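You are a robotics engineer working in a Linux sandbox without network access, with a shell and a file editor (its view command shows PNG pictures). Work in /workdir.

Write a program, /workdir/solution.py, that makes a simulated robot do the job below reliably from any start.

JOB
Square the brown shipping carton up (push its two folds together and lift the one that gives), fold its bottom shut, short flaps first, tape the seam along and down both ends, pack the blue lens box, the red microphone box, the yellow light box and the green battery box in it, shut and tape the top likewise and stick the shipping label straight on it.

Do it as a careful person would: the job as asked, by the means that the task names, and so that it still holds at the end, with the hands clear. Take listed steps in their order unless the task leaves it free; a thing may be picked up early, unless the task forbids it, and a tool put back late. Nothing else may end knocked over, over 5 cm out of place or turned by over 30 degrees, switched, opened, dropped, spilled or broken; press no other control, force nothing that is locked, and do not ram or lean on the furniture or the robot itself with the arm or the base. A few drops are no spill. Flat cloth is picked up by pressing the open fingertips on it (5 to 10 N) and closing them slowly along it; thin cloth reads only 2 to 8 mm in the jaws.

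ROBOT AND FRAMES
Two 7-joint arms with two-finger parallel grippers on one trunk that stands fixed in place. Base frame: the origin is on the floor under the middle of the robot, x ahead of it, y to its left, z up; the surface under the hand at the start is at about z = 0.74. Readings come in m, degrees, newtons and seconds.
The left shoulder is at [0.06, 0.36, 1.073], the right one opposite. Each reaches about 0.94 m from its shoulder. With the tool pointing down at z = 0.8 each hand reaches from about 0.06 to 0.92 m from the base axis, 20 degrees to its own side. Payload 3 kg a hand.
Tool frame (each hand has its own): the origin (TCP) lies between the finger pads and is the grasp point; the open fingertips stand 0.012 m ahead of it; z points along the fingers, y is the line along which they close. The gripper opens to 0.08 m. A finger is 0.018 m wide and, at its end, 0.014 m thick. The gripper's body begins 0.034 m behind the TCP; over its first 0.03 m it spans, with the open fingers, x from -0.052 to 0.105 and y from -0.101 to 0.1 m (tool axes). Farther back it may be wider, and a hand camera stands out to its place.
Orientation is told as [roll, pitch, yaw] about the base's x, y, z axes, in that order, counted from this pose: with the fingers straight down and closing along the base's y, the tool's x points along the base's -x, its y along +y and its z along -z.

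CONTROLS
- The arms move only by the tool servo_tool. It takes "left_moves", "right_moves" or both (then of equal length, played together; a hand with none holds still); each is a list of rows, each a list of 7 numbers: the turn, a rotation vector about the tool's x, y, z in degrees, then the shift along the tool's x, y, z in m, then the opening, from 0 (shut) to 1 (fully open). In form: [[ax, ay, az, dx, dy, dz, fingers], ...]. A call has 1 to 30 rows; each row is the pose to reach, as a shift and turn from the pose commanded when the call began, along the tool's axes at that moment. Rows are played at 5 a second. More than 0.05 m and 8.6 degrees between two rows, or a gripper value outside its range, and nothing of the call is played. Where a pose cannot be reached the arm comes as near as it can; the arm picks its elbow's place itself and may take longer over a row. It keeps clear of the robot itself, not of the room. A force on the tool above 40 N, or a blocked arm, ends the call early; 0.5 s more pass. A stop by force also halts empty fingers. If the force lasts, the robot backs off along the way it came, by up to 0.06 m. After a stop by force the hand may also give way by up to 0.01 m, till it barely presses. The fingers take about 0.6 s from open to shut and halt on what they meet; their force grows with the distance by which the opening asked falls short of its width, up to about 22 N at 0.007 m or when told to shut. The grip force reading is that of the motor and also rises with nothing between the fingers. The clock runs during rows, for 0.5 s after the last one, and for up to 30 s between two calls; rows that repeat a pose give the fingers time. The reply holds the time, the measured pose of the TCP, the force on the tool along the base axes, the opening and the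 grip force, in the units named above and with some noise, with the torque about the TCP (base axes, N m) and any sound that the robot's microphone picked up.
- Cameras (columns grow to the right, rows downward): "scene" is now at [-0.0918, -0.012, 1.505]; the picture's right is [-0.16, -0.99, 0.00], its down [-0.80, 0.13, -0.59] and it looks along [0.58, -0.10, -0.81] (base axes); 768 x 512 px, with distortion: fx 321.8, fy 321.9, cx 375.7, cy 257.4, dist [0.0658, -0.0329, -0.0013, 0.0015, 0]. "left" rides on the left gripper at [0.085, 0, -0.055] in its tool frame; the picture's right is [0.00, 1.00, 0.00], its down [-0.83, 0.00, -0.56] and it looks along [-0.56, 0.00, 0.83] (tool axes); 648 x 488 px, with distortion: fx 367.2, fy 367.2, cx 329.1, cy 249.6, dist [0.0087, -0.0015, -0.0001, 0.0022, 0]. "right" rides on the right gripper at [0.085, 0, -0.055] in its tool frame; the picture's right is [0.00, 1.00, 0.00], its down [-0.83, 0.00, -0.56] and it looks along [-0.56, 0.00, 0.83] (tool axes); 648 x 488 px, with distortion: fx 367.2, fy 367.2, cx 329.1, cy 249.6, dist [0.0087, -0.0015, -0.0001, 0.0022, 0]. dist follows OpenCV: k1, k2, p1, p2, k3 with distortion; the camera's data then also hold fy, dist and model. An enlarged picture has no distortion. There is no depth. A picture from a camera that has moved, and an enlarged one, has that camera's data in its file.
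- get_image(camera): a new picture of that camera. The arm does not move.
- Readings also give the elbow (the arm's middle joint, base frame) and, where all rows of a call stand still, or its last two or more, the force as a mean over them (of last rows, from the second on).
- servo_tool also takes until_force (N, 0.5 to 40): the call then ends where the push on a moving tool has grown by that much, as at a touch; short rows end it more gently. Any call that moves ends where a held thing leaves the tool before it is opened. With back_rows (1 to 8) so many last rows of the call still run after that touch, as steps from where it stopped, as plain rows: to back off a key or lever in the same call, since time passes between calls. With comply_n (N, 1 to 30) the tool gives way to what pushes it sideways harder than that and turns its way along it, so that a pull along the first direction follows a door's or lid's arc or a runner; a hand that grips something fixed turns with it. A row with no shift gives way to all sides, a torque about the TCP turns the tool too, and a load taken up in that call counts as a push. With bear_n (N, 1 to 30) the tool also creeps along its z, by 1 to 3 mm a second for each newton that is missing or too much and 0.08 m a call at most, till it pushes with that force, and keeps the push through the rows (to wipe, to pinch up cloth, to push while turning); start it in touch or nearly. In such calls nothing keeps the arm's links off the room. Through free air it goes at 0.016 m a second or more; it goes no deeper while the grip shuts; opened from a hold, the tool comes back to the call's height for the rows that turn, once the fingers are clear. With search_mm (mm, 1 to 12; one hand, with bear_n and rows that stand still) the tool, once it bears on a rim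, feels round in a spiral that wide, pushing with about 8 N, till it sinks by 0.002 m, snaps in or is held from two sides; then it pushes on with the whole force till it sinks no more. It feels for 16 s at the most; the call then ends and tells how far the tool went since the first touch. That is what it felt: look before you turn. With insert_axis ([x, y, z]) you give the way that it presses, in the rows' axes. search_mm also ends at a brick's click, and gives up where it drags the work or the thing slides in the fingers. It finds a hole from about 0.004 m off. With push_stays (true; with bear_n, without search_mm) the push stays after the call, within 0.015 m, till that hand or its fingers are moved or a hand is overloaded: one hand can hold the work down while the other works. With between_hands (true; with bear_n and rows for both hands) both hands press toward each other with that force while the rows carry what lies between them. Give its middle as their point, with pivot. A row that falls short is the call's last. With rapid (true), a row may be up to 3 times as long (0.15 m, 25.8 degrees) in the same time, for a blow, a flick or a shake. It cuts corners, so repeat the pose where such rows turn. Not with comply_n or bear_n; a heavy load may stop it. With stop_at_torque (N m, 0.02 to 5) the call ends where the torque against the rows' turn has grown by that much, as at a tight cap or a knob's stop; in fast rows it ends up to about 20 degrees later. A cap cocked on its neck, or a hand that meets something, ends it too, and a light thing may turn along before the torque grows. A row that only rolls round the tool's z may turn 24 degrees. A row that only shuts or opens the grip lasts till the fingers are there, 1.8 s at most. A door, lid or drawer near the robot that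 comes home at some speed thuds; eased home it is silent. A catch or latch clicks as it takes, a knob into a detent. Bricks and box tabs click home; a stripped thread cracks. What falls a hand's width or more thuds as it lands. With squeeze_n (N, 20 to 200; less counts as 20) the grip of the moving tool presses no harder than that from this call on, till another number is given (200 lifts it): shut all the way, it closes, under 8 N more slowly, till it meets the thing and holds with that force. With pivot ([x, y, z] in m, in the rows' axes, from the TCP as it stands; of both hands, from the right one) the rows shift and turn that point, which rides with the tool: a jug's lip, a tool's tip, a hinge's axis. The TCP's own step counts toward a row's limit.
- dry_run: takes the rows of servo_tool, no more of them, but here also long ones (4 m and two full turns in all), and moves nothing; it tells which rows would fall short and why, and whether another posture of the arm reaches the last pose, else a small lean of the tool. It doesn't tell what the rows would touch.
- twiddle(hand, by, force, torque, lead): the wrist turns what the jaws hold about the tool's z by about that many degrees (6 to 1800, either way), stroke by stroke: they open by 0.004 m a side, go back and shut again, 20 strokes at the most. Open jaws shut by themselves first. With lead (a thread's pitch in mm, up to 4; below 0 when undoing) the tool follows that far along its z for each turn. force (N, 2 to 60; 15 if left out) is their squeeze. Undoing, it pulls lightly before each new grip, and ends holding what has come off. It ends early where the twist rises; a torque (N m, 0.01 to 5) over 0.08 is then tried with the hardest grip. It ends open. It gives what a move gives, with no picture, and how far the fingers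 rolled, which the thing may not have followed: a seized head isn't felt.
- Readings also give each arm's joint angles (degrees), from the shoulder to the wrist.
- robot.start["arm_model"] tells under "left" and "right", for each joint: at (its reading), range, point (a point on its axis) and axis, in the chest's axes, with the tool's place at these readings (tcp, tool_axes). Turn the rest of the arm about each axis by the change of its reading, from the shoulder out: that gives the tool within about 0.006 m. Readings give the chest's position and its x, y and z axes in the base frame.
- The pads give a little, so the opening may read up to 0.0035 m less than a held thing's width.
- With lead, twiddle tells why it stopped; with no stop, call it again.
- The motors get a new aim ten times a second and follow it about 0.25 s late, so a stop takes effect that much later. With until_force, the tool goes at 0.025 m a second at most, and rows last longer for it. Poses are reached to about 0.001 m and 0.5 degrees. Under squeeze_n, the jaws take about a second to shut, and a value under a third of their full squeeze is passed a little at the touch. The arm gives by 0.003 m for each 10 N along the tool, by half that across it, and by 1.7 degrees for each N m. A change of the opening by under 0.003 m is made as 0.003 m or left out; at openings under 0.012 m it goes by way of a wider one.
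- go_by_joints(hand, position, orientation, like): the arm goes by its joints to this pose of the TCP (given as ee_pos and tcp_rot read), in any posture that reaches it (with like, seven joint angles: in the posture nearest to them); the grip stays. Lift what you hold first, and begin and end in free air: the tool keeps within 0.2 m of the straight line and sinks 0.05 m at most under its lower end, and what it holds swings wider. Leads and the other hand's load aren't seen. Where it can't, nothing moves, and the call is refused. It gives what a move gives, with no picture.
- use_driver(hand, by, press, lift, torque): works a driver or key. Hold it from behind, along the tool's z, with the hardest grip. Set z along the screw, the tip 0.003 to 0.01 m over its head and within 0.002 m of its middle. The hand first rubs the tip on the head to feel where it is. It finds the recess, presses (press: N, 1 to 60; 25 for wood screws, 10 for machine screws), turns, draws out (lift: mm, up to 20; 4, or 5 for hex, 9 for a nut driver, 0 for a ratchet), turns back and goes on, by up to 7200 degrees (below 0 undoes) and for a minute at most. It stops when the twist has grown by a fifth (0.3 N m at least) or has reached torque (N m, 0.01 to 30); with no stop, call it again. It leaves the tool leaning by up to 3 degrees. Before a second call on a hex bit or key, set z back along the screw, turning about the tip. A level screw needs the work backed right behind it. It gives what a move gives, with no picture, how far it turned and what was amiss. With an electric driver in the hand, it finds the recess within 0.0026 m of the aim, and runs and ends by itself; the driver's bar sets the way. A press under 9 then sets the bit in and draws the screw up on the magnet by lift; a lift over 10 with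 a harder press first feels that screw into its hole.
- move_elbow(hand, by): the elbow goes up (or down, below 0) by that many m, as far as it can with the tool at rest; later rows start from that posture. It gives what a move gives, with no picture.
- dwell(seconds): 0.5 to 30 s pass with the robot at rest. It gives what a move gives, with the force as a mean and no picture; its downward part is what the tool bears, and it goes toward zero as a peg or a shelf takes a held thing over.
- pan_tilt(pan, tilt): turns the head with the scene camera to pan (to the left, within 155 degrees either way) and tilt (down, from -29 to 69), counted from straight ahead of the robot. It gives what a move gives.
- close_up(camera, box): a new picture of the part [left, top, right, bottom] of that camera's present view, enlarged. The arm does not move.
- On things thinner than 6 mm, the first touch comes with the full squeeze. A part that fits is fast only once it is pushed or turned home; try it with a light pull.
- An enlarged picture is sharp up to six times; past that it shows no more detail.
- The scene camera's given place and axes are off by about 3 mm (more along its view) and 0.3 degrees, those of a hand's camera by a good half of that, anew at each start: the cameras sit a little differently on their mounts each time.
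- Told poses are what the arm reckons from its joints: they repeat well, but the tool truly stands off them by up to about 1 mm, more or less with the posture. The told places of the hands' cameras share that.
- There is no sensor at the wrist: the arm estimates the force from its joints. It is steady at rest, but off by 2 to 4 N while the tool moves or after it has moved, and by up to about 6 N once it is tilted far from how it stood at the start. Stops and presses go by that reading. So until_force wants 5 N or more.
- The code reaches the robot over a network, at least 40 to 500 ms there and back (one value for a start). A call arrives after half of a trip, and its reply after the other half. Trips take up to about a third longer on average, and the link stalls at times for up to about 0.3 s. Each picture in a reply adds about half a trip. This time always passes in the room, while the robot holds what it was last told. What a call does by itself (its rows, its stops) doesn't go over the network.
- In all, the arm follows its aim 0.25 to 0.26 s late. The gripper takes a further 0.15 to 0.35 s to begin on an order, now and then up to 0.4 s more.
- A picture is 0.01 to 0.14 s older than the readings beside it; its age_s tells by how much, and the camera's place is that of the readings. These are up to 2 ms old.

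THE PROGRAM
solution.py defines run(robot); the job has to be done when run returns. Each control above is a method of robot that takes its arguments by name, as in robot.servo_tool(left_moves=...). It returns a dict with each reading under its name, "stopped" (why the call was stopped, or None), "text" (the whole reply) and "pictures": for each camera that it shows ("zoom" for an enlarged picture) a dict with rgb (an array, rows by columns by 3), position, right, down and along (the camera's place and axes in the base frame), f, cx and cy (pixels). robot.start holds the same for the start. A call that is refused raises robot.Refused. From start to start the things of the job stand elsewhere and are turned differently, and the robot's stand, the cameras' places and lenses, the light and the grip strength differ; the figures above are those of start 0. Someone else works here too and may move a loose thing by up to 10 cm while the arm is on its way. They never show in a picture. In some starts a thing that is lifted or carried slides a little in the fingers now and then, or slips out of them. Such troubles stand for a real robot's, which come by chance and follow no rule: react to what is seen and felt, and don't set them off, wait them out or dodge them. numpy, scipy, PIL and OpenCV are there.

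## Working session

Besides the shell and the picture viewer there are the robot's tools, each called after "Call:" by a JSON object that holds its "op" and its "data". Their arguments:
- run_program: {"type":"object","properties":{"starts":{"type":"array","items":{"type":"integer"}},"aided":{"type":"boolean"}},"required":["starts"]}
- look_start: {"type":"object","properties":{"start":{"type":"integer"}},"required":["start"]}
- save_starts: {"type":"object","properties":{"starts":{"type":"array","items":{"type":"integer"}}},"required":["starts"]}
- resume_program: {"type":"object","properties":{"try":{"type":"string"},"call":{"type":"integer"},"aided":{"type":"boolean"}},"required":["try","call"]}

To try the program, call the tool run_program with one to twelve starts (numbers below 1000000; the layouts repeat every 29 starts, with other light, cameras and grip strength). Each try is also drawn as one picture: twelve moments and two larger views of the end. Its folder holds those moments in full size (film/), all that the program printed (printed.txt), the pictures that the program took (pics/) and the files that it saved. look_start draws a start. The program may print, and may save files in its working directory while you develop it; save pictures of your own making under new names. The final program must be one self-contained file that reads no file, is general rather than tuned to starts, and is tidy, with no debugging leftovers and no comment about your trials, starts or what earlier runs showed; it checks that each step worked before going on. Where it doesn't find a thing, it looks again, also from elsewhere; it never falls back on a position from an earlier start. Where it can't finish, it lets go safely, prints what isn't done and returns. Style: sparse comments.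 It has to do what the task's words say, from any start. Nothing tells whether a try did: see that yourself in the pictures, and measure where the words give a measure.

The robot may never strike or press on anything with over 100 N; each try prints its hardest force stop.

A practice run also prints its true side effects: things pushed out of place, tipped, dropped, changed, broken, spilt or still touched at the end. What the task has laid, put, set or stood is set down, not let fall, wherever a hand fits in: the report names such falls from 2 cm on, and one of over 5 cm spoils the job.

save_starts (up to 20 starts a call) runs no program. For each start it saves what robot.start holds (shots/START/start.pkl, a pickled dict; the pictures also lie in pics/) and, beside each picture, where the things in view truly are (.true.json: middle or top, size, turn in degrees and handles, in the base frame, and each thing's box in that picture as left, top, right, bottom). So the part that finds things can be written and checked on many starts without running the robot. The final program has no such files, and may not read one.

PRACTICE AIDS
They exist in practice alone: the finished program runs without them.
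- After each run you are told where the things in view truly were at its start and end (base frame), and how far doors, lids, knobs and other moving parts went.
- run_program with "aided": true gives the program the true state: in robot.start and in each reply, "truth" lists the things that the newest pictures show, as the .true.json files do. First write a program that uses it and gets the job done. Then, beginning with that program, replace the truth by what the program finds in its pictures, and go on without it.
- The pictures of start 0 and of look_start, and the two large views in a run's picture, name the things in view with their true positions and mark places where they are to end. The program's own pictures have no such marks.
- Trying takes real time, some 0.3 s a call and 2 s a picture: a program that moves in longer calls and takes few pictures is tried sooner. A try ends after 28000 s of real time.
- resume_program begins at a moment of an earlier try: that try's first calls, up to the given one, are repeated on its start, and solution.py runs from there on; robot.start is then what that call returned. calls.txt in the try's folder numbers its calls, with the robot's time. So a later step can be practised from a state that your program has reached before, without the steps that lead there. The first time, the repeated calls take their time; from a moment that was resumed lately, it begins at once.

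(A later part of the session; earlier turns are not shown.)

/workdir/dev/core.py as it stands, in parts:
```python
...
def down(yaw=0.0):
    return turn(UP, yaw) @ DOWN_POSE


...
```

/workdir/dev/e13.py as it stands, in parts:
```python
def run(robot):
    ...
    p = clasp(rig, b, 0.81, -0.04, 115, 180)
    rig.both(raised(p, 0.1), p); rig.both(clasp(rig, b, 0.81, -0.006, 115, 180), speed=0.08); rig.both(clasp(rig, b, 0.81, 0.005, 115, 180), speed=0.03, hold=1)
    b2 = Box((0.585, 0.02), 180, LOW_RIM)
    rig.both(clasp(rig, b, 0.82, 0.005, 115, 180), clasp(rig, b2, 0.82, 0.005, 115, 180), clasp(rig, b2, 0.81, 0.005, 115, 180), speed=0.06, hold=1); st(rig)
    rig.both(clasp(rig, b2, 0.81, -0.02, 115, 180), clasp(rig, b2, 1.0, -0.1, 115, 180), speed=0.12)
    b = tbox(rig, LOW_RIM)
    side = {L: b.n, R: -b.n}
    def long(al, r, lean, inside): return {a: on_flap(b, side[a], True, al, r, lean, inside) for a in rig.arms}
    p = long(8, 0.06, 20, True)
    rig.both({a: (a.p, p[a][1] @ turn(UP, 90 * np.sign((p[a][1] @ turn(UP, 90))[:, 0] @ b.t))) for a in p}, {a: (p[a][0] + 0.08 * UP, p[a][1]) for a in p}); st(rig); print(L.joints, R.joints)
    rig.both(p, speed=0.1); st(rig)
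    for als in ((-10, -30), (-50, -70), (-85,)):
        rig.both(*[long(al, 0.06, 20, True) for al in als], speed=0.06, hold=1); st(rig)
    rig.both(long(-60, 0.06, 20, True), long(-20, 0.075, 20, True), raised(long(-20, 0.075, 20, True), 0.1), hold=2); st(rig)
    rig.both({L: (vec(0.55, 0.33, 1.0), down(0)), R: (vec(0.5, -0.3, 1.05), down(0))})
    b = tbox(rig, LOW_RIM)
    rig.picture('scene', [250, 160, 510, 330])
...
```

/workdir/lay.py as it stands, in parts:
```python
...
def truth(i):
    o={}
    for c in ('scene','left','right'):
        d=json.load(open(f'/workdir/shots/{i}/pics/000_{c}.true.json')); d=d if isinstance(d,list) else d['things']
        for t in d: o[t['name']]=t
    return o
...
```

```bash
cd /workdir && for r in 018 019 020; do echo "== $r"; cut -c1-210 runs/${r}_start25/printed.txt | sed 's/w80.0//g'; done; cat dev/e3.py
```

```text
== 018
[0.549 0.019 0.871] [-0.6561 -0.7547  0.    ]
#4  L[0.488, 0.073, 1.065] e0.0 F[0, -1, -1] w48.1 R[0.45, -0.3, 1.1] e0.4 F[0, 2, -1] w48.1  C[0.485, 0.07, 0.871] y-131 t90 bw=88 lw=92 rw=92 
#6  L[0.487, 0.073, 0.985] e0.5 F[0, -2, -1] w3.2 R[0.45, -0.3, 1.1] e0.3 F[0, 1, -1] w48.1  C[0.485, 0.07, 0.871] y-131 t90 bw=97 lw=83 rw=83 
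#7  L[0.53, 0.102, 0.988] e0.7 F[1, 0, -2] w3.2 R[0.45, -0.3, 1.1] e0.2 F[0, 1, -1] w48.1  C[0.526, 0.103, 0.874] y-180 t91 bw=97 lw=83 rw=83 
#9  L[0.53, 0.102, 1.065] e0.3 F[1, 0, -2] w40.3 R[0.45, -0.3, 1.1] e0.2 F[0, 2, -1] w48.1  C[0.526, 0.104, 0.871] y-180 t90 bw=97 lw=83 rw=83 
[0.516  0.0225 0.9215] [-1. -0.  0.]
#11  L[0.327, 0.023, 0.967] e0.5 F[-2, -1, 0]  R[0.696, 0.012, 0.967] e13.8 F[1, 1, 1]   C[0.526, 0.104, 0.871] y-180 t90 bw=97 lw=83 rw=83 
#13  L[0.4, 0.022, 0.953] e1.0 F[-4, 0, 1] w79.6 R[0.624, 0.011, 0.953] e13.8 F[4, 1, 1] w79.4  C[0.503, 0.102, 0.871] y180 t90 bw=93 lbf=50 lw=87 rbf=63 
#14  L[0.407, 0.021, 0.936] e9.6 F[-10, 2, 25] w79.8 R[0.616, 0.01, 0.933] e15.6 F[4, 0, 13]   C[0.503, 0.102, 0.871] y179 t90 bw=92 fbf=2 lbf=73 lw=88 rbf=76 
#15  L[0.396, 0.022, 0.894] e1.8 F[4, 0, 5]  R[0.628, 0.011, 0.894] e14.5 F[-3, 1, 4]   C[0.502, 0.1, 0.871] y-179 t90 bw=92 fbf=2 lbf=137 lw=88 rbf=119 
#17  L[0.394, 0.023, 1.032] e1.1 F[0, -1, -2]  R[0.628, 0.012, 1.032] e14.0 F[0, 1, 1]   C[0.504, 0.1, 0.871] y-178 t90 bw=92 fbf=1 lbf=77 lw=88 
== 019
[0.5035 0.0185 0.9215] [-0.9994 -0.0349  0.    ]
#2  L[0.5, 0.133, 0.978] e1.1 F[-2, 1, -2]  R[0.507, -0.096, 0.978] e0.2 F[0, 3, -2]   C[0.504, 0.1, 0.871] y-178 t90 bw=92 fbf=1 lbf=77 lw=88 rbf=63 rw=88 
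time: 87.8
left_ee_pos: [0.5004, 0.1326, 0.9783]
left_tcp_rot: [0.1, -35.0, -88.2]
left_wrist_force: [-1.6, 0.9, -1.7]
left_ft_torque: [-0.23, -0.22, 0.15]
left_gripper_width: 0.08
left_gripper_force: 0.0
left_joint angles: [-15.9, -4.9, 36.4, 141.6, 56.9, 43.0, -110.8]
left_elbow: [0.111, 0.324, 1.394]
right_ee_pos: [0.5075, -0.0963, 0.9778]
right_tcp_rot: [0.0, -34.9, 92.0]
right_wrist_force: [-0.3, 2.6, -2.1]
right_ft_torque: [-0.09, -0.05, -0.16]
right_gripper_width: 0.08
right_gripper_force: 0.1
right_joint angles: [35.0, -0.2, -10.8, 137.4, 53.0, 41.5, -108.4]
right_elbow: [0.1341, -0.3271, 1.389]
left joints allow a turn about the tool's z of: [90.0, -230.0]
right joints allow a turn about the tool's z of: [220.0, -100.0]
chest position: [0.0003, 0.0001, 1.073]
chest axes: [[1.0, 0.0, -0.0002], [0.0, 1.0, -0.0001], [0.0002, 0.0001, 1.0]]
head pan, tilt: [-2.9, 45.6]
#4  L[0.503, 0.11, 0.982] e6.7 F[-2, 19, -2]  R[0.508, -0.074, 0.982] e7.3 F[0, -18, -3]   C[0.505, 0.102, 0.873] y-178 t90 bbf=5 bw=91 fbf=7 lbf=74 lw=89 rbf=64 rw=89 
#5  L[0.505, 0.11, 0.983] e0.0 F[-1, 4, -2]  R[0.511, -0.074, 0.982] e0.0 F[0, -1, -1]   C[0.509, 0.102, 0.873] y-178 t90 bbf=5 bw=90 fbf=6 lbf=74 lw=90 rbf=64 rw=90 stopped in row 3 (left hand): the 
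#6  L[0.505, 0.11, 0.982] e0.0 F[-1, 3, -1]  R[0.512, -0.074, 0.982] e0.0 F[1, -2, -1] w79.8  C[0.508, 0.101, 0.872] y-178 t90 bbf=5 bw=90 fbf=6 ftf=1 lbf=74 lw=90 rbf=64 rw=90 stopped in row 4 (left hand)
#7  L[0.507, 0.11, 0.982] e0.0 F[0, 5, -3]  R[0.513, -0.074, 0.981] e0.0 F[-1, -2, -2]   C[0.509, 0.1, 0.872] y-178 t90 bbf=5 bw=90 fbf=6 lbf=74 lw=90 rbf=64 rw=90 stopped in row 4 (left hand): the fo
#8  L[0.509, 0.11, 0.982] e0.0 F[-2, 5, -2]  R[0.516, -0.074, 0.98] e0.0 F[0, -3, -2]   C[0.511, 0.101, 0.871] y-178 t90 bbf=5 bw=90 fbf=6 lbf=74 lw=90 rbf=64 rw=90 stopped in row 3 (left hand): the f
#9  L[0.511, 0.11, 0.981] e0.0 F[-2, 8, 0]  R[0.518, -0.074, 0.98] e0.0 F[1, -4, -1] w79.8  C[0.512, 0.1, 0.871] y-178 t90 bbf=5 btf=-1 bw=90 fbf=6 ftf=2 lbf=73 lw=90 rbf=64 rw=90 stopped in row 3 (left ha
#10  L[0.513, 0.11, 0.978] e0.0 F[-2, 7, 2]  R[0.52, -0.075, 0.978] e0.0 F[-1, -5, 0]   C[0.513, 0.1, 0.871] y-178 t90 bbf=5 bw=90 fbf=6 ftf=1 lbf=73 lw=90 rbf=64 rw=90 stopped in row 3 (left hand): t
#12  L[0.506, 0.258, 1.079] e2.7 F[-3, -1, 0]  R[0.523, -0.224, 1.078] e2.3 F[-1, 2, -1]   C[0.515, 0.1, 0.871] y-178 t90 bbf=1 bw=91 fbf=1 lbf=73 lw=89 rbf=63 rw=89 
== 020
['stopped', 'text', 'time', 'left_ee_pos', 'left_tcp_rot', 'left_wrist_force', 'left_ft_torque', 'left_gripper_width', 'left_gripper_force', 'left_joint angles', 'left_elbow', 'right_ee_pos', 'right_tcp_rot', '
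[0.5035 0.0185 0.9215] [-0.9994 -0.0349  0.    ]
#2  L[0.383, 0.014, 0.958] e0.7 F[0, 0, 1]  R[0.624, 0.022, 0.957] e0.8 F[0, 1, 0]   C[0.504, 0.1, 0.871] y-178 t90 bw=92 fbf=1 lbf=77 lw=88 rbf=63 rw=88 
#3  L[0.39, 0.014, 0.917] e1.0 F[1, -1, 2]  R[0.617, 0.022, 0.916] e0.6 F[0, 1, 2]   C[0.504, 0.101, 0.871] y-178 t90 bw=92 fbf=1 lbf=84 lw=88 rbf=83 rw=88 
#4  L[0.381, 0.014, 0.892] e1.9 F[5, -2, 1]  R[0.626, 0.023, 0.891] e1.2 F[-3, 3, 3]   C[0.503, 0.101, 0.871] y-178 t90 bw=92 fbf=1 lbf=131 lw=88 rbf=128 rw=88 
#5  L[0.374, 0.014, 0.898] e2.0 F[4, 0, 2]  R[0.634, 0.023, 0.897] e1.3 F[-4, 0, 1]   C[0.501, 0.1, 0.871] y-178 t90 bw=92 fbf=1 lbf=143 lw=88 rbf=139 rw=88 
#6  L[0.383, 0.014, 0.929] e0.2 F[2, 0, 1]  R[0.623, 0.022, 0.929] e0.8 F[-1, 1, 0]   C[0.501, 0.1, 0.871] y-177 t90 bw=92 fbf=1 lbf=80 lw=88 rbf=76 rw=88 
#7  L[0.367, 0.013, 0.893] e1.4 F[4, 1, -1]  R[0.639, 0.023, 0.892] e1.7 F[-4, 2, 1]   C[0.499, 0.101, 0.871] y-177 t90 bw=92 fbf=1 lbf=158 lw=88 rbf=150 rw=88 
#8  L[0.383, 0.014, 0.929] e0.6 F[0, -2, -2]  R[0.624, 0.022, 0.928] e0.6 F[0, 1, 0]   C[0.5, 0.101, 0.871] y-177 t90 bw=92 fbf=1 lbf=87 lw=88 rbf=82 rw=88 
#9  L[0.383, 0.014, 1.029] e0.0 F[0, 0, -1]  R[0.624, 0.022, 1.028] e0.7 F[0, 1, 1]   C[0.5, 0.101, 0.871] y-177 t90 bw=92 fbf=1 lbf=87 lw=88 rbf=82 rw=88 
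#10  L[0.5, 0.132, 0.978] e1.1 F[0, -1, 0]  R[0.507, -0.096, 0.978] e0.9 F[-1, 1, -2]   C[0.5, 0.101, 0.871] y-177 t90 bw=92 fbf=1 lbf=87 lw=88 rbf=82 rw=88 
#12  L[0.501, 0.104, 0.982] e1.3 F[-2, 7, -1] w79.8 R[0.507, -0.068, 0.982] e1.5 F[0, -5, -1]   C[0.498, 0.101, 0.873] y-178 t90 bbf=12 bw=91 fbf=12 lbf=87 lw=89 rbf=82 rw=89 
#13  L[0.506, 0.094, 0.979] e0.0 F[-2, 6, 4]  R[0.512, -0.058, 0.98] e0.0 F[-1, -5, 2]   C[0.504, 0.1, 0.871] y-178 t90 bbf=22 bw=90 fbf=23 lbf=87 lw=90 rbf=83 rw=90 stopped in row 5 (left hand): the 
   > stops so far: 1, the hardest at 50 N
   > stopped in row 5 (left hand): the force on the tool passed its limit at 50 N (the readings are from after the stop); the commanded pose is now the measured one
def carton(rig):
    t = T(rig, 'brown shipping carton'); a = math.radians(t['yaw'])
    ex = vec(math.cos(a), math.sin(a), 0); w = T(rig, 'back wall')
    return (vec(*t['centre']) + vec(*w['centre'])) / 2, ex
def tip_pose(c, out, half, alpha, r, R, finger):
    a = math.radians(alpha)
    d, n = -out * math.sin(a) + UP * math.cos(a), out * math.cos(a) + UP * math.sin(a)
    return c + out * half + r * d + 0.012 * n - R @ finger, R
def run(robot):
    rig = Rig(robot); L, R = rig.arms
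    c, ex = carton(rig); print(c, ex)
    rig.move({a: [(a.p + 0.2 * UP,)] for a in rig.arms})
    n = np.cross(UP, ex)   # towards near-right... 
    if n[1] < 0: n = -n
    rig.swing(R, vec(0.45, -0.3, 1.1), down(90))
    RL = axes(-UP, y=n, x=None)
    if RL[0, 0] > 0: RL = axes(-UP, y=-n)
    g = c + n * 0.082; g[2] = 0.985
    rig.swing(L, g + 0.08 * UP, RL); st(rig)
    rig.go(L, g, None, 0.5, speed=0.1); rig.go(L, g=0, hold=3); st(rig)
    goal = vec(0.53, 0.02, 0); Q = turn(UP, -49)
    pts = []
    for k in (0.0, 0.33, 0.66, 1.0):
        Q = turn(UP, -49 * k); cc = c + (goal - c) * k; p = cc + Q @ (n * 0.082); p[2] = 0.987
        pts.append((p, Q @ RL))
    rig.move({L: pts}, spin=25); st(rig)
    rig.go(L, L.p - 0.002 * UP, None, 0.5, hold=3); rig.go(L, L.p + 0.08 * UP); st(rig)
    c, ex = carton(rig); c[2] = 0.9215; print(c, ex)
    t = -ex if ex[0] > 0 else ex; n = np.cross(t, UP)
    out = {L: t, R: -t}
    pose = {}
    for a, side in ((L, n), (R, -n)):
        Rt = turn(np.cross(UP, out[a]), 15) @ axes(-UP, x=side)
        pose[a] = (Rt, vec(0, -0.047 * np.sign(Rt[:, 1] @ out[a]), 0.005))
    def short(al, r): return {a: tip_pose(c, out[a], 0.11, al, r, *pose[a]) + (1,) for a in rig.arms}
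    def go(*ps, **k): return rig.move({a: [p[a] for p in ps] for a in rig.arms}, **k)
    p = short(-20, 0.06)
    go({a: (p[a][0] + 0.07 * UP,) + p[a][1:] for a in p}); go(p); st(rig)
    rig.picture('scene', [200,130,560,370])
    go(short(0, 0.055), short(20, 0.055), short(40, 0.055), short(60, 0.055), speed=0.05, hold=2); st(rig)
    go(short(75, 0.05), short(90, 0.05), speed=0.05, hold=2); st(rig)
    go(short(105, 0.047), short(120, 0.043), short(138, 0.04), speed=0.05, hold=2); st(rig)
    rig.picture('scene', [200,130,560,370])
    go({a: (a.p + 0.14 * UP,) for a in rig.arms}, hold=2); st(rig)
    rig.picture('scene', [200,130,560,370])
```

```bash
mkdir -p /workdir/src && cd /workdir && cat > src/a_rig.py <<'E'
"""Set up, tape, pack, tape and label a shipping carton with two arms."""
import math
from dataclasses import dataclass, replace

import cv2
import numpy as np
from scipy.optimize import least_squares
from scipy.spatial.transform import Rotation

UP = np.array([0.0, 0.0, 1.0])
DOWN_POSE = np.diag([-1.0, 1.0, -1.0])
TIP = 0.012

TABLE = 0.74
LENGTH, WIDTH, WALL, FLAP, CARD = 0.22, 0.16, 0.101, 0.08, 0.004
HIGH_RIM = TABLE + FLAP + WALL + 0.001  # upside down, standing on its top flaps
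LOW_RIM = TABLE + WALL + CARD / 2
GUN_HEIGHT, GUN_HANDLE = 0.779, 0.022
GUN_ROLLER = (0.176, -0.0318)  # ahead of and beside the grasp point
LABEL_SIZE, LABEL_HEIGHT = (0.114, 0.076), 0.825
TRAY_FLOOR = 0.744


class Failed(Exception):
    pass


def vec(*a):
    return np.array(a, float)


def unit(v):
    return np.asarray(v, float) / np.linalg.norm(v)


def sin(deg):
    return math.sin(math.radians(deg))


def cos(deg):
    return math.cos(math.radians(deg))


def heading(deg):
    return vec(cos(deg), sin(deg), 0.0)


def wrapped(deg, period=360.0):
    return (deg + period / 2) % period - period / 2


def level(p, z):
    return vec(p[0], p[1], z)


def turn(axis, deg):
    return Rotation.from_rotvec(unit(axis) * math.radians(deg)).as_matrix()


def rotvec(R):
    return np.degrees(Rotation.from_matrix(R).as_rotvec())


def axes(z, y):
    return np.column_stack([np.cross(y, z), y, z])


def leaning(out, tilt, camera=None):
    """A downward hand whose wrist leans toward out; its camera is on that side unless told."""
    camera = out if camera is None else camera
    return turn(np.cross(UP, out), tilt) @ axes(-UP, np.cross(camera, UP))


def raised(poses, dz):
    return {a: (p[0] + dz * UP,) + tuple(p[1:]) for a, p in poses.items()}


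@dataclass
class Spot:
    """Where a thing is and which way it is turned."""
    at: np.ndarray
    yaw: float

    @property
    def ahead(self):
        return heading(self.yaw)

    @property
    def left(self):
        return heading(self.yaw + 90)

    def apart(self, other):
        return float(np.linalg.norm((self.at - other.at)[:2]))

    def toward(self, other, part):
        return replace(self, at=self.at + (other.at - self.at) * part, yaw=self.yaw + (other.yaw - self.yaw) * part)


@dataclass
class Box(Spot):
    """The standing carton: the middle of its upper rim, its seam heading away from the robot.

    flaps: how far the left, right, far and near flap are folded inward.
    """
    flaps: tuple = (0.0, 0.0, 0.0, 0.0)
    shear: float = 0.0


@dataclass
class Item:
    """One of the goods, and the pose of the hand that sets it down in the carton."""
    name: str
    colour: str
    size: tuple
    by_ends: bool
    place: tuple
    lean: float
    tip: float = 0.0

    @property
    def grip(self):
        return self.size[0 if self.by_ends else 1]


# The hand fits only along the carton's middle, so the first box is tipped toward one end
# and the last two are laid on the second.
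ITEMS = (Item("blue lens box", "blue", (0.058, 0.058, 0.044), False, (-0.040, 0.012, 0.061), 25, 35),
         Item("red microphone box", "red", (0.100, 0.044, 0.032), False, (0.004, 0.006, 0.042), 22),
         Item("yellow light box", "yellow", (0.085, 0.052, 0.030), False, (0.002, -0.028, 0.072), 0),
         Item("green battery box", "green", (0.066, 0.044, 0.028), True, (0.000, 0.041, 0.070), 28))


class Arm:
    """An arm's readings (at, rot, force, width) and its commanded pose (p, R, g)."""

    def __init__(self, name, side):
        self.name, self.side = name, side

    def read(self, reply):
        self.at = np.array(reply[self.name + "_ee_pos"], float)
        self.rot = Rotation.from_euler("xyz", reply[self.name + "_tcp_rot"], degrees=True).as_matrix() @ DOWN_POSE
        self.force = np.array(reply[self.name + "_wrist_force"], float)
        self.width = float(reply[self.name + "_gripper_width"])

    def sync(self):
        self.p, self.R = self.at.copy(), self.rot.copy()


class Rig:
    """Both arms, moved through waypoints in the base frame."""

    def __init__(self, robot):
        self.robot = robot
        self.left, self.right = self.arms = Arm("left", 1), Arm("right", -1)
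        self.heard = []
        self.take(robot.start)
        for arm in self.arms:
            arm.sync()
            arm.g = min(1.0, arm.width / 0.08)

    def take(self, reply):
        if "left_ee_pos" in reply:
            for arm in self.arms:
                arm.read(reply)
        return reply

    def move(self, paths, speed=0.2, spin=40.0, hold=0, may_stop=False, **options):
        """Play waypoints (place, axes, opening; None keeps) for one or both arms."""
        now = {arm: (arm.p, arm.R, arm.g) for arm in paths}
        rows = []
        for i in range(max(map(len, paths.values()))):
            goal, steps = {}, 1
            for arm, path in paths.items():
                point = (tuple(path[i] if i < len(path) else ()) + (None,) * 3)[:3]
                p, R, _ = goal[arm] = tuple(old if new is None else new for new, old in zip(point, now[arm]))
                seconds = max(np.linalg.norm(p - now[arm][0]) / speed, np.linalg.norm(rotvec(R @ now[arm][1].T)) / spin)
                steps = max(steps, math.ceil(5 * seconds - 1e-6))
            rows += [{arm: self.between(now[arm], goal[arm], k / steps) for arm in paths} for k in range(1, steps + 1)]
            now = goal
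        rows += [now] * hold
        size = math.ceil(len(rows) / math.ceil(len(rows) / 30))
        for first in range(0, len(rows), size):
            why = self.play(rows[first:first + size], options)
            if why and not may_stop:
                raise Failed(why)
            if why:
                return why
        return None

    @staticmethod
    def between(a, b, part):
        spin = Rotation.from_matrix(b[1] @ a[1].T).as_rotvec()
        return a[0] + (b[0] - a[0]) * part, Rotation.from_rotvec(spin * part).as_matrix() @ a[1], b[2]

    def play(self, rows, options):
        moves = {}
        for arm in rows[0]:
            moves[arm.name + "_moves"] = [[round(float(v), 5) for v in (*rotvec(arm.R.T @ R), *(arm.R.T @ (p - arm.p)), g)]
                                          for p, R, g in (row[arm] for row in rows)]
        reply = self.take(self.robot.servo_tool(**moves, **options))
        self.heard += [line for line in reply["text"].split("\n") if line.startswith("heard")]
        why = reply["stopped"]
        for arm, pose in rows[-1].items():
            arm.p, arm.R, arm.g = pose
            short = arm.name + " hand out of reach" in reply["text"]
            if reply["stopped"] or short:
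                arm.sync()
                why = why or "the %s hand could not reach its goal" % arm.name
        return why

    def both(self, *poses, **options):
        return self.move({arm: [pose[arm] for pose in poses] for arm in poses[0]}, **options)

    def go(self, arm, *path, **options):
        return self.move({arm: list(path)}, **options)

    def grip(self, arm, opening):
        self.go(arm, (None, None, min(1.0, opening / 0.08)), hold=4)

    def hears(self, sound):
        return any(sound in line for line in self.heard)

    def picture(self, camera, frame=None):
        if frame is None:
            return View(self.take(self.robot.get_image(camera=camera))["pictures"][camera])
        frame = [int(round(v)) for v in frame]
        return View(self.take(self.robot.close_up(camera=camera, box=frame))["pictures"]["zoom"])


E
cat > src/b_view.py <<'E'
class View:
    """A picture with its camera."""

    def __init__(self, picture):
        self.rgb = np.ascontiguousarray(picture["rgb"][..., :3])
        self.size = vec(*self.rgb.shape[1::-1])
        self.at = np.array(picture["position"], float)
        u, _, vt = np.linalg.svd(np.column_stack([picture["right"], picture["down"], picture["along"]]))
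        self.R = u @ vt
        self.f = vec(picture["f"], picture.get("fy") or picture["f"])
        self.centre = vec(picture["cx"], picture["cy"])
        self.dist = np.zeros(5) if picture.get("dist") is None else np.array(picture["dist"], float)

    def pixels(self, points):
        c = (np.asarray(points, float) - self.at) @ self.R
        depth = np.maximum(c[..., 2], 1e-6)
        x, y = np.clip(c[..., 0] / depth, -1.6, 1.6), np.clip(c[..., 1] / depth, -1.6, 1.6)
        k1, k2, p1, p2, k3 = self.dist
        r2 = x * x + y * y
        k = 1 + r2 * (k1 + r2 * (k2 + r2 * k3))
        u = x * k + 2 * p1 * x * y + p2 * (r2 + 2 * x * x)
        v = y * k + p1 * (r2 + 2 * y * y) + 2 * p2 * x * y
        return np.stack([u, v], -1) * self.f + self.centre

    def frame(self, point, radius):
        """The part of the picture round a point, for a close-up."""
        half = self.size * min(0.5, radius * self.f[1] / np.linalg.norm(point - self.at) / self.size[1])
        middle = np.clip(self.pixels(point), half, self.size - half)
        return [*(middle - half), *(middle + half)]


E
cat > src/d_job.py <<'E'
def diagonal(angle):
    """The distance between the two folds of the carton when it is opened by this angle."""
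    return math.sqrt(LENGTH ** 2 + WIDTH ** 2 + 2 * LENGTH * WIDTH * cos(angle)) + CARD * sin(angle / 2)


def on_flap(box, out, long, angle, reach, lean, inside=False):
    """Open fingertips side by side on a flap that is folded inward by angle, reach from its crease."""
    crease = box.at + out * ((WIDTH if long else LENGTH) + CARD) / 2 - (0 if long else CARD) * UP
    along, face = UP * cos(angle) - out * sin(angle), out * cos(angle) + UP * sin(angle)
    R = leaning(out, lean)
    return crease + reach * along + (-TIP if inside else TIP) * face - 0.005 * R[:, 2], R, 1.0


def pressing(point, R, opening=1.0):
    return point - TIP * R[:, 2], R, opening


def gun_pose(box, back, height, handle):
    """The hand that holds the gun's roller back from the carton's middle, above its top, the handle raised so far."""
    travel = -box.ahead
    along, across = travel * cos(handle) + UP * sin(handle), UP * cos(handle) - travel * sin(handle)
    roller = box.at + back * travel + (height + 0.003) * UP
    return roller + along * GUN_ROLLER[0] - across * GUN_ROLLER[1], axes(np.cross(along, across), across)


class Job:
    def __init__(self, robot):
        self.rig = Rig(robot)
        self.eyes = Eyes(self.rig)
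        self.arms = self.left, self.right = self.rig.arms

    def above(self, spot, z, lean=20, span=0.19):
        """Both hands over a spot, their cameras looking in from either side."""
        return {a: (level(spot.at, z) + a.side * span * spot.left, leaning(a.side * spot.left, lean), 1.0) for a in self.arms}

    def look(self, box):
        self.rig.both(self.above(box, box.at[2] + 0.19), hold=1)
        self.box = self.eyes.carton(box)
        return self.box

    def survey(self):
        self.rig.both({a: (level(a.p, max(a.p[2], 1.1)),) for a in self.arms}, self.above(Spot(vec(0.45, 0, 0), 0), 1.15, 10, 0.4), hold=1)
        self.label, self.gun, self.flat, self.goods = self.eyes.survey()
        self.bench = Spot(level(self.label.at, TABLE) + 0.41 * self.label.left, self.label.yaw)
        self.backstop = self.eyes.backstop(self.bench)

    def on_bench(self, x, z):
        return level(self.bench.at + self.bench.ahead * (x - self.bench.at[0]) / self.bench.ahead[0], z)

    def work_place(self, rim):
        """Where the right arm can draw the gun along the seam, clear of what stands behind."""
        at = self.on_bench(min(0.57, self.backstop - 0.24, self.bench.at[0] - 0.03), rim)
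        at[1] = max(at[1], (0.05 if rim == HIGH_RIM else 0.035) - 0.55 * (at[0] - 0.38))
        return Spot(at, 0.0)

    # Squaring up

    def slide_flat(self, flat, goal):
        def press(spot):
            return {a: (spot.at + a.side * 0.115 * spot.left + depth * UP, leaning(a.side * spot.left, 0), 1.0)
                    for a, depth in ((self.left, 0.0185), (self.right, 0.0225))}

        self.rig.both(raised(press(flat), 0.03))
        self.rig.both(press(flat), speed=0.05, hold=1)
        self.rig.both(*[press(flat.toward(goal, k / 3)) for k in (1, 2, 3)], speed=0.08, spin=15, hold=1)
        self.rig.both(raised(press(goal), 0.03), speed=0.1)

    def by_folds(self, spot, angle, push, heights, tilts, roll=0):
        """The fingertips in the carton's two folds."""
        span = math.sqrt(diagonal(angle) ** 2 - (heights[0] - heights[1]) ** 2)
        folds = [level(spot.at, TABLE + h) + a.side * span / 2 * spot.left for a, h in zip(self.arms, heights)]
        poses = {}
        for arm, fold, other, tilt in zip(self.arms, folds, folds[::-1], tilts):
            R = turn(spot.left, roll) @ leaning(arm.side * spot.left, tilt)
            poses[arm] = (fold + push * unit(other - fold) - R @ vec(-0.009, 0, TIP), R, 0.6)
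        return poses

    def square_up(self):
        rig = self.rig
        goal = Spot(self.bench.at - 0.15 * self.bench.ahead + 0.005 * self.bench.left, self.bench.yaw)
        for _ in range(4):
            rig.both(self.above(self.flat, 0.98, 10), hold=1)
            flat = self.flat = self.eyes.flat(self.flat)
            if abs((flat.at - goal.at) @ goal.left) < 0.008 and flat.apart(goal) < 0.02 and abs(flat.yaw - goal.yaw) < 4:
                break
            self.slide_flat(flat, goal)
            self.flat = goal
        low, upright = (0.0015, 0.007), (0, -8)
        beside = self.by_folds(flat, 0, -0.008, low, upright)
        rig.both(raised(beside, 0.03))
        rig.both(beside, speed=0.06)
        rig.both(self.by_folds(flat, 0, 0.0125, low, upright), speed=0.03, hold=1)
        rig.both(self.by_folds(flat, 0, 0.0125, (0.0215, low[1]), upright), speed=0.01)
        rig.both(self.by_folds(flat, 10, 0.010, (0.04, low[1]), upright), self.by_folds(flat, 15, 0.007, (0.06, low[1]), upright), speed=0.03)
        rig.both(self.by_folds(flat, 20, 0.005, (0.09, 0.03), (0, 0)), self.by_folds(flat, 30, 0.003, (0.13, 0.12), (10, 10)), speed=0.08, spin=20, hold=1)
        self.stand_up(flat)

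    def stand_up(self, flat):
        """Turn the opened carton bottom up in the air, fold it past square so that it springs back square, set it down."""
        def held(spot, angle, height=0.2, tilt=85, roll=90, push=0.003):
            return self.by_folds(spot, angle, push, (height, height), (tilt, tilt), roll)

        rig = self.rig
        x = min(0.56, self.bench.at[0] - 0.05, self.backstop - 0.18)
        middle = Spot(self.on_bench(min(x, self.bench.at[0] - 0.07), TABLE), flat.yaw)
        place = Spot(self.on_bench(x, TABLE), -27.0)
        rig.both(held(flat.toward(middle, 0.5), 40, 0.17, 20, 0), held(middle, 45, tilt=45, roll=0), speed=0.08, spin=20)
        rig.both(*[held(middle, 45, tilt=tilt, roll=0) for tilt in (65, 85)], speed=0.05, spin=20)
        rig.both(*[held(middle, 50, roll=roll) for roll in (30, 60, 90)], speed=0.05, spin=30)
        rig.both(*[held(middle.toward(place, max(0, angle - 80) / 60), angle, 0.2 - 0.04 * (angle - 50) / 90, push=0.002)
                   for angle in range(65, 141, 15)], speed=0.05, spin=20, hold=2)
        rig.both(held(place, 128, 0.15), held(place, 118, 0.133), speed=0.04, hold=1)
        rig.both(*[held(place, angle, 0.133, push=0.002) for angle in (100, 85, 68)], speed=0.05, hold=1)
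        rig.both(held(place, 60, 0.2), held(place, 50, 0.36))
        self.look(Box(level(place.at, HIGH_RIM), place.yaw + 54))

    # Folding

    def fold_bottom(self):
        rig, box = self.rig, self.box
        ends = {self.left: box.ahead, self.right: -box.ahead}

        def short(angle, reach, lean):
            poses = {}
            for arm, out in ends.items():
                R = leaning(out, lean, arm.side * box.left)
                along, face = UP * cos(angle) - out * sin(angle), out * cos(angle) + UP * sin(angle)
                finger = R @ vec(0, -0.047 * np.sign(R[:, 1] @ out), 0.005)
                poses[arm] = (box.at + out * LENGTH / 2 + reach * along + TIP * face - finger, R, 1.0)
            return poses

        def creased(gap):
            return {a: (box.at + out * (LENGTH / 2 + 0.04 - gap) - 0.022 * UP, leaning(out, 0, a.side * box.left), 1.0)
                    for a, out in ends.items()}

        rig.both(raised(short(-15, 0.06, 0), 0.1), short(-15, 0.06, 0))
        way = [short(*a) for a in ((10, 0.06, 0), (30, 0.06, 10), (45, 0.058, 20), (60, 0.052, 28), (75, 0.045, 28), (90, 0.04, 28),
                                   (105, 0.039, 28), (120, 0.038, 28), (140, 0.035, 20), (155, 0.032, 8))]
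        rig.both(*way, creased(0.012), speed=0.05, spin=25)
        rig.both(creased(0.001), speed=0.02, hold=2)
        rig.both(*way[:3:-1], speed=0.08)
        rig.both(raised(way[4], 0.1), raised(short(0, 0.06, 0), 0.1))
        box = self.look(replace(box, flaps=(0, 0, 95, 95), shear=0))
        rig.both(raised(self.long_flaps(box, -20, 0.06, 15), 0.05), self.long_flaps(box, -20, 0.06, 15))
        rig.both(*[self.long_flaps(box, angle, 0.055, 20 + angle / 5) for angle in (0, 15, 30, 45, 60, 75, 88)], speed=0.05, hold=2)
        self.leave_flaps(box)

    def long_flaps(self, box, angle, reach, lean, inside=False):
        return {a: on_flap(box, a.side * box.left, True, angle, reach, lean, inside) for a in self.arms}

    def leave_flaps(self, box):
        self.rig.both(self.long_flaps(box, 60, 0.06, 35), self.long_flaps(box, 25, 0.07, 30), speed=0.12)
        self.look(replace(box, flaps=(45, 45, 88, 88)))

    def spread_flaps(self):
        rig, box = self.rig, self.box
        inside = [self.long_flaps(box, angle, 0.06, 20 if angle < 0 else 15, True) for angle in (8, -10, -30, -50, -70, -85)]
        rig.both(raised(inside[0], 0.08))
        rig.both(inside[0], speed=0.1)
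        rig.both(*inside[1:], speed=0.06, hold=1)
        rig.both(inside[3], self.long_flaps(box, -20, 0.075, 20, True), raised(self.long_flaps(box, -20, 0.075, 20, True), 0.05), speed=0.15)
        self.look(replace(box, flaps=(-42, -42, 0, 0)))

    def fold_top(self):
        rig, box, left, right = self.rig, self.box, self.left, self.right

        def short(angle, reach):
            return {a: on_flap(box, -a.side * box.ahead, False, angle, reach, max(0, angle / 5)) for a in self.arms}

        def long(arm, angle, reach=0.058, lean=45):
            return on_flap(box, arm.side * box.left, True, angle, reach, lean)

        def fold_long(arm):
            p, R, g = long(arm, -55, 0.062, 50)
            rig.go(arm, (p + 0.03 * arm.side * box.left + 0.09 * UP, R, g), (p + 0.03 * arm.side * box.left + 0.02 * UP,), (p,), speed=0.15)
            rig.go(arm, *[long(arm, angle) for angle in (-35, -15, 0, 20, 40, 55)], speed=0.06, hold=1)

        halfway = self.above(Spot(box.at, box.yaw + 45), box.at[2] + 0.19, 5, 0.16)
        rig.both(halfway, raised(short(-10, 0.06), 0.08))
        rig.both(short(-10, 0.06), speed=0.1)
        way = [short(*a) for a in ((10, 0.055), (30, 0.055), (50, 0.055), (70, 0.052), (90, 0.045), (103, 0.04), (112, 0.036))]
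        rig.both(*way, speed=0.06, hold=1)
        rig.both(way[4], way[3], short(45, 0.06), raised(short(30, 0.06), 0.08), speed=0.15)
        hold = pressing(box.at + 0.04 * box.left - 0.006 * UP, leaning(box.left, 8))
        rig.both(halfway, {left: (hold[0] + 0.1 * UP, hold[1]), right: self.above(box, box.at[2] + 0.16, 30)[right]})
        rig.go(left, hold, speed=0.05, hold=2)
        fold_long(right)
        rig.go(left, (hold[0] + 0.09 * UP + 0.02 * box.left,), speed=0.12)
        fold_long(left)
        rig.both(*[self.long_flaps(box, angle, 0.055, 40) for angle in (72, 89)], speed=0.06, hold=2)
        self.leave_flaps(box)

    # Carrying

    def clasp(self, spot, z, push, tilt, roll=0):
        """The open fingertips of both hands on the long walls."""
        poses = {}
        for arm in self.arms:
            out, Q = arm.side * spot.left, turn(spot.left, roll)
            R, flat = Q @ leaning(out, tilt), Q @ leaning(out, 90)
            edge = vec(0.009 if tilt > 90 else -0.009, 0, 0)
            wall = level(spot.at, z) + out * (WIDTH / 2 + CARD - push)
            poses[arm] = (wall + flat @ edge - R @ (edge + vec(0, 0, TIP)), R, 1.0)
        return poses

    def take_by_walls(self, box):
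        z = box.at[2] - 0.054
        self.rig.both(raised(self.clasp(box, z, -0.04, 50), 0.12), self.clasp(box, z, -0.03, 50))
        self.rig.both(self.clasp(box, z, -0.008, 50), speed=0.08)
        self.rig.both(self.clasp(box, z, 0.005, 50), speed=0.02, hold=2)
        return z

    def carry_to(self, place):
        rig, box = self.rig, self.box
        z = self.take_by_walls(box)
        rig.both(*[self.clasp(box.toward(place, k / 4), z + 0.015, 0.005, 50) for k in range(5)], speed=0.07, spin=15)
        rig.both(self.clasp(place, z, 0.005, 50), speed=0.03, hold=1)
        rig.both(self.clasp(place, z, -0.01, 50), speed=0.04)
        rig.both(self.clasp(place, z + 0.02, -0.04, 50), self.clasp(place, z + 0.16, -0.06, 45))
        self.look(replace(box, at=place.at, yaw=place.yaw))

    def turn_over(self):
        rig, box, place = self.rig, self.box, self.work_place(LOW_RIM)
        z = TABLE + HIGH_RIM + 0.003 - self.take_by_walls(box)
        rig.both(self.clasp(box, 0.94, 0.005, 50), speed=0.08)
        rig.both(*[self.clasp(box, 0.94, 0.005, tilt) for tilt in (60, 70, 80, 90)], spin=25)
        rig.both(*[self.clasp(box, 0.94, 0.005, 90, roll) for roll in range(30, 181, 30)], spin=30)
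        rig.both(self.clasp(box, 0.94, 0.005, 100, 180), self.clasp(place, 0.94, 0.005, 115, 180), speed=0.08, spin=25)
        rig.both(self.clasp(place, z + 0.02, 0.005, 115, 180), speed=0.08)
        rig.both(self.clasp(place, z - 0.001, 0.005, 115, 180), speed=0.03, hold=2)
        rig.both(self.clasp(place, z, -0.01, 115, 180), self.clasp(place, z + 0.05, -0.04, 115, 180), speed=0.08)
        rig.both(self.clasp(place, 1.02, -0.1, 115, 180), self.clasp(place, 1.03, -0.1, 125, 120))
        self.look(Box(place.at, place.yaw))

    # Taping

    def gun_grasp(self, lift=0.0):
        return self.gun.at + lift * UP, leaning(-self.gun.ahead, 0)

    def take_gun(self):
        rig, arm = self.rig, self.right
        rig.go(arm, (level(self.gun.at, arm.p[2]), self.gun_grasp()[1], 0.6), self.gun_grasp(0.15), hold=1)
        self.gun = self.eyes.gun(self.gun)
        rig.go(arm, self.gun_grasp(0.05))
        rig.go(arm, self.gun_grasp(), speed=0.08, hold=1)
        rig.grip(arm, 0.0)
        rig.go(arm, self.gun_grasp(0.03), speed=0.05)
        rig.go(arm, self.gun_grasp(0.3), speed=0.15)

    def return_gun(self):
        rig, arm = self.rig, self.right
        rig.go(arm, self.gun_grasp(0.33), self.gun_grasp(0.03), speed=0.15, spin=30)
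        rig.go(arm, self.gun_grasp(), speed=0.04, hold=1)
        rig.grip(arm, 0.048)
        rig.go(arm, self.gun_grasp(0.25))

    def tape(self):
        rig, left, right = self.rig, self.left, self.right
        self.take_gun()
        box = self.box
        top, end = box.at + 0.003 * UP, LENGTH / 2

        def roll(*points, **options):
            rig.go(right, *[gun_pose(box, *point) for point in points], hold=1, **options)

        across = pressing(top - 0.06 * box.ahead - 0.005 * UP, leaning(-box.ahead, 20), 0.85)
        beside = pressing(top + 0.062 * box.left - 0.002 * UP, leaning(box.left, 35))
        p, R = gun_pose(box, -end - 0.027, 0.1, 107)
        rig.move({right: [(p - 0.12 * box.left, R), (p,)], left: [(across[0] + 0.16 * UP + 0.15 * box.left,) + across[1:], ()]}, speed=0.15, spin=30)
        rig.go(left, (across[0] + 0.13 * UP,), (across[0] + 0.07 * UP,))
        rig.go(left, across, speed=0.05, hold=2)
        rig.heard.clear()
        roll((-end - 0.027, -0.047, 107), speed=0.08)
        roll((-end - 0.010, -0.047, 107), speed=0.02)
        roll((-end - 0.010, -0.005, 107), *[(-end - 0.012 * cos(a), 0.012 * sin(a) - 0.002, 107 - a / 11) for a in (20, 45, 70, 90)], speed=0.03)
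        roll((-0.04, 0.008, 90), speed=0.04, spin=15)
        rig.go(left, (across[0] + 0.065 * UP,), (beside[0] + 0.08 * (UP + box.left) - 0.06 * box.ahead,),
               (beside[0] + 0.04 * UP + 0.02 * box.left,) + beside[1:])
        rig.go(left, beside, speed=0.05, hold=2)
        roll((0.05, 0.007, 68), (end - 0.005, 0.007, 48), speed=0.05, spin=15)
        roll(*[(end + 0.012 * sin(a), 0.012 * cos(a) - 0.004, 47 - a / 7.5) for a in (0, 25, 50, 75, 90)], (end + 0.010, -0.052, 35), speed=0.03)
        for handle in (50, 56):
            roll((end - 0.003 + 0.0255 * sin(handle) - 0.0113 * cos(handle), -0.052, handle), speed=0.03, spin=15)
            if rig.hears("snap"):
                break
        roll((end + 0.03, -0.05, handle), (end + 0.025, 0.06, 65), speed=0.08)
        rig.go(left, (left.p + 0.05 * UP,), self.above(box, box.at[2] + 0.19)[left])
        self.return_gun()
        self.look(replace(box, flaps=(90, 90, 90, 90)))

    def tape_bottom(self):
        self.carry_to(self.work_place(HIGH_RIM))
        self.tape()

    # Packing

    def pack(self):
        self.spread_flaps()
        for item in ITEMS:
            self.put_in(item, self.take_item(item))
        self.look(self.box)

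    def take_item(self, item):
        rig, arm = self.rig, self.left

        def grasp(spot, lift):
            camera = spot.left if item.by_ends else -spot.ahead
            return spot.at + (item.size[2] / 2 + lift) * UP, leaning(-camera, item.lean, camera), min(1.0, (item.grip + 0.02) / 0.08)

        spot = self.goods[item.name]
        rig.go(arm, grasp(spot, 0.22), grasp(spot, 0.12), hold=1)
        spot = self.goods[item.name] = self.eyes.item(item, spot)
        rig.go(arm, grasp(spot, 0.04))
        rig.go(arm, grasp(spot, 0.0), speed=0.08, hold=1)
        rig.grip(arm, 0.0)
        rig.go(arm, grasp(spot, 0.2)[:1], speed=0.15)
        return arm.width

    def put_in(self, item, width):
        rig, arm, box = self.rig, self.left, self.box
        ahead, left, height = item.place
        upright = leaning(-box.left, item.lean, box.left)
        over = box.at + left * box.left
        goal = level(over + ahead * box.ahead, TABLE + height)
        if not item.tip:
            over = over + ahead * box.ahead
        rig.go(arm, (over + 0.14 * UP, upright), hold=1)
        rig.go(arm, (over + 0.01 * UP,), speed=0.08)
        rig.go(arm, (goal, turn(box.left, item.tip) @ upright), speed=0.04, spin=15, hold=2)
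        rig.grip(arm, width + 0.012)
        rig.go(arm, (goal + 0.02 * UP,), (over + 0.02 * UP, upright), (over + 0.14 * UP,), speed=0.08, spin=25)

    # Labelling

    def stick_label(self):
        rig, arm, box = self.rig, self.right, self.box

        def pinching(spot):
            R = leaning(-spot.ahead, 42, -spot.left)
            return turn(R[:, 1] * np.sign(R[2, 1]), -30) @ R

        rig.go(arm, (level(self.label.at - 0.03 * self.label.ahead, 1.0), leaning(-self.label.left, 0), 0.625), hold=1)
        label = self.label = self.eyes.label(self.label)
        edge = label.at - LABEL_SIZE[0] / 2 * label.ahead
        rig.go(arm, (edge - 0.02 * label.ahead + 0.12 * UP, pinching(label)), (edge - 0.03 * label.ahead + 0.015 * UP,))
        rig.go(arm, (edge + 0.014 * label.ahead + 0.015 * UP,), speed=0.06, hold=1)
        rig.go(arm, (edge + 0.017 * label.ahead + 0.024 * UP, None, 0.0), speed=0.015, hold=4)
        rig.go(arm, (edge + 0.03 * label.ahead + 0.06 * UP,), (edge + 0.04 * label.ahead + 0.16 * UP,), speed=0.05, hold=2)
        middle = box.at + 0.002 * UP - 0.04 * box.left
        far = middle + LABEL_SIZE[0] / 2 * box.ahead

        def lay(back, height):
            return far - back * box.ahead + height * UP, pinching(box)

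        rig.go(arm, lay(0.069, 0.15), lay(0.069, 0.12), speed=0.12, hold=4)
        rig.go(arm, lay(0.069, 0.088), lay(0.085, 0.058), lay(0.092, 0.04), speed=0.03, hold=2)
        rig.grip(arm, 0.012)
        rig.go(arm, lay(0.125, 0.03), lay(0.15, 0.05), speed=0.025)
        R = leaning(-box.left, 0)
        rig.go(arm, lay(0.15, 0.1), (middle + 0.1 * UP, R, 1.0))
        for opening in (1.0, 0.52, 0.0):
            rig.go(arm, pressing(middle + 0.015 * UP, R, opening), speed=0.1, hold=2)
            rig.go(arm, pressing(middle - 0.003 * UP, R, opening), (None,), pressing(middle + 0.015 * UP, R, opening), speed=0.03)
        rig.go(arm, (middle + 0.12 * UP,))
        self.look(box)

    def steps(self):
        return (("finding the things", self.survey), ("squaring the carton up", self.square_up),
                ("folding the bottom shut", self.fold_bottom), ("taping the bottom", self.tape_bottom),
                ("turning the carton over", self.turn_over), ("packing the goods", self.pack),
                ("folding the top shut", self.fold_top), ("taping the top", self.tape),
                ("sticking the label on", self.stick_label))


def run(robot):
    steps = Job(robot).steps()
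    for i, (_, step) in enumerate(steps):
        try:
            step()
        except Failed as why:
            print("Stopped: %s. Not done: %s." % (why, ", ".join(name for name, _ in steps[i:])))
            return
    print("The carton is packed, taped and labelled.")
E
cat > src/x_dbg.py <<'E'


# ---- development only
import json, sys
np.set_printoptions(precision=4, suppress=True, linewidth=200)
LOG = open('log.txt', 'w'); LOOKS = open('looks.jsonl', 'w'); TR = {}; LASTPIC = []
def log(*a): print(*a, file=LOG, flush=True)
def short_name(n): return n.replace('brown shipping carton', 'C')
def summary(truth):
    out = []
    for t in truth:
        n = short_name(t['name'])
        if 'now' in t:
            if abs(t['now']) > 2.5 and n not in ('C back wall', 'C right wall'): out.append(''.join(w[0] for w in n.split()[1:]) + '=%.0f' % t['now'])
        elif 'centre' in t:
            o = TR.get(n)
            if o is None or np.linalg.norm(np.subtract(o['centre'], t['centre'])) > 0.0025 or abs(o['yaw'] - t['yaw']) > 1.5 or abs(o['tilt'] - t['tilt']) > 1.5:
                out.append('%s%s y%.0f t%.0f' % (n.split()[-2 if 'box' in n else -1], t['centre'], t['yaw'], t['tilt']))
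            else: continue
        TR[n] = t
    return ' '.join(sorted(out))
_take = Rig.take
def take(self, reply):
    r = _take(self, reply); self.reply = reply
    f = sys._getframe(1); names = []
    while f:
        if isinstance(f.f_locals.get('self'), Job): names.append('%s:%d' % (f.f_code.co_name, f.f_lineno))
        f = f.f_back
    s = '#%s %.0fs %s ' % (getattr(self.robot, '_n', '?'), reply.get('time', 0), names[0] if names else '')
    if 'pictures' in reply and reply['pictures']: LASTPIC.append((getattr(self.robot, '_n', 0), list(reply['pictures'])))
    for a in self.arms:
        q = np.array(reply.get(a.name + '_joint angles', [0] * 7)); m = np.minimum(q - [-164, -99, -164, 6, -164, -33, -209], [164, 99, 164, 174, 164, 179, 119] - q)
        s += '%s%s F%s w%.0f %s' % (a.name[0].upper(), np.round(a.at, 3).tolist(), np.round(a.force).astype(int).tolist(), a.width * 1000, 'q%d!%d ' % (m.argmin() + 1, m.min()) if m.min() < 10 else '')
    log(s.replace(', ', ','), summary(reply.get('truth') or []).replace(', ', ','))
    for l in reply.get('text', '').split('\n'):
        if l.strip() and not l.startswith(('left_', 'right_', 'time', 'chest', 'head', 'left joints', 'right joints', 'truth', 'stops so far')) and 'picture' not in l: log('   >', l[:260])
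    return r
Rig.take = take
def T(rig, name):
    for t in rig.reply.get('truth') or []:
        if short_name(t['name']) == name: return t
    return TR.get(name)
def note(kind, guess, found, n):
    def js(s): return None if s is None else {k: (np.asarray(v).tolist()) for k, v in s.__dict__.items()}
    print(json.dumps({'kind': kind, 'guess': js(guess), 'true': js(found), 'pics': LASTPIC[-n:]}), file=LOOKS, flush=True)
class Truth:
    def __init__(self, rig): self.rig = rig; self.scene = View(rig.robot.start['pictures']['scene']) if 'scene' in (rig.robot.start.get('pictures') or {}) else rig.picture('scene')
    def three(self, at, r):
        self.rig.picture('left'); self.rig.picture('right'); self.rig.picture('scene', self.scene.frame(at, r))
    def t_flat(self):
        t = T(self.rig, 'C'); y = t['yaw'] + 90
        return Spot(level(t['centre'], TABLE) - 0.08 * heading(y + 90), y)
    def t_gun(self):
        t = T(self.rig, 'red tape gun'); y = t['yaw']
        return Spot(level(t['centre'], GUN_HEIGHT) - 0.0335 * heading(y) - 0.0176 * heading(y + 90), y)
    def t_label(self):
        t = T(self.rig, 'shipping label'); return Spot(vec(*t['centre']), t['yaw'] + 90)
    def t_item(self, item):
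        t = T(self.rig, item.name); return Spot(vec(*t['centre']), wrapped(t['yaw'], 90))
    def t_box(self, guess):
        rig = self.rig; t = T(rig, 'C'); w = T(rig, 'C back wall')
        yaw = guess.yaw + wrapped(t['yaw'] - guess.yaw, 180); at = level((vec(*t['centre']) + vec(*w['centre'])) / 2, guess.at[2])
        end = 'bottom' if guess.at[2] > 0.9 else 'top'; flaps = list(guess.flaps); a, l = heading(yaw), heading(yaw + 90)
        for side in ('front', 'back', 'left', 'right'):
            f = T(rig, 'C %s %s flap' % (side, end))
            if f: d = vec(*f['pivot']) - at; flaps[(0 if d @ l > 0 else 1) if side in ('front', 'back') else (2 if d @ a > 0 else 3)] = f['now']
        return Box(at, yaw, tuple(flaps), w['now'] - 90)
    def survey(self):
        self.scene = self.rig.picture('scene'); lab = self.t_label()
        r = lab, self.t_gun(), self.t_flat(), {i.name: self.t_item(i) for i in ITEMS}
        self.zoom = self.rig.picture('scene', self.scene.frame(lab.at + 0.41 * lab.left - 0.08 * UP, 0.36)); note('survey', None, lab, 2)
        return r
    def backstop(self, bench):
        xs, ys = np.arange(0.13, 0.36, 0.003), np.arange(-0.2, 0.2, 0.003)
        uv = self.zoom.pixels(bench.at + xs[:, None, None] * bench.ahead + ys[None, :, None] * bench.left).astype(np.float32)
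        im = cv2.remap(self.zoom.rgb, uv[..., 0], uv[..., 1], cv2.INTER_LINEAR, borderMode=cv2.BORDER_REPLICATE).astype(float) + 3
        k = np.log(im[..., 0] / im[..., 2]); m = (k - np.median(k) > 0.4).sum(1) > 2
        first = np.argmin(m); m[:first] = False
        d = xs[np.argmax(m)] - 0.025 if m.any() else 0.3; log('backstop', d); return bench.at[0] + d
    def flat(self, g): self.three(g.at, 0.22); r = self.t_flat(); note('flat', g, r, 3); log('flat', r); return r
    def carton(self, g): self.three(g.at - 0.03 * UP, 0.22); r = self.t_box(g); note('carton', g, r, 3); log('carton', r); return r
    def gun(self, g): self.rig.picture('right'); r = self.t_gun(); note('gun', g, r, 1); self.rig.picture('scene'); return r
    def label(self, g): self.rig.picture('right'); r = self.t_label(); note('label', g, r, 1); self.rig.picture('scene'); return r
    def item(self, item, g): self.rig.picture('left'); r = self.t_item(item); note(item.colour, g, r, 1); return r
E
cat > b.sh <<'E'
#!/bin/bash
# b.sh [extra files]: development build
cd /workdir; cat src/a_rig.py src/b_view.py $(ls src/c_*.py 2>/dev/null) src/d_job.py src/x_dbg.py "$@" > solution.py && python3 -m py_compile solution.py
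E
chmod +x b.sh; echo "Eyes = Truth" > dev/truth.py; ./b.sh dev/truth.py
python3 - <<'E'
import numpy as np
exec(open('/workdir/src/a_rig.py').read())
old={}; exec(open('/workdir/dev/core.py').read()+open('/workdir/dev/box.py').read(),old)
o=heading(30); c=heading(120)
print(np.abs(leaning(o,25,c)-old['leaning'](o,25,c)).max(), np.abs(leaning(-heading(10),0)-old['down'](10)).max())
E
```

```text
1.1102230246251565e-16 1.1102230246251565e-16
```

```bash
cd /workdir && python3 - <<'E'
s=open('src/d_job.py').read()
s=s.replace("""        rig.both(self.clasp(place, 1.02, -0.1, 115, 180), self.clasp(place, 1.03, -0.1, 125, 120))
""","""        rig.both(self.clasp(place, 1.02, -0.1, 115, 180), {a: (None, leaning(a.side * place.left, 40, -place.ahead)) for a in self.arms})
""")
s=s.replace("0.06, 20 if angle < 0 else 15, True)","0.06, 20, True)")
open('src/d_job.py','w').write(s)
E
./b.sh dev/truth.py
```

```text
(no output)
```

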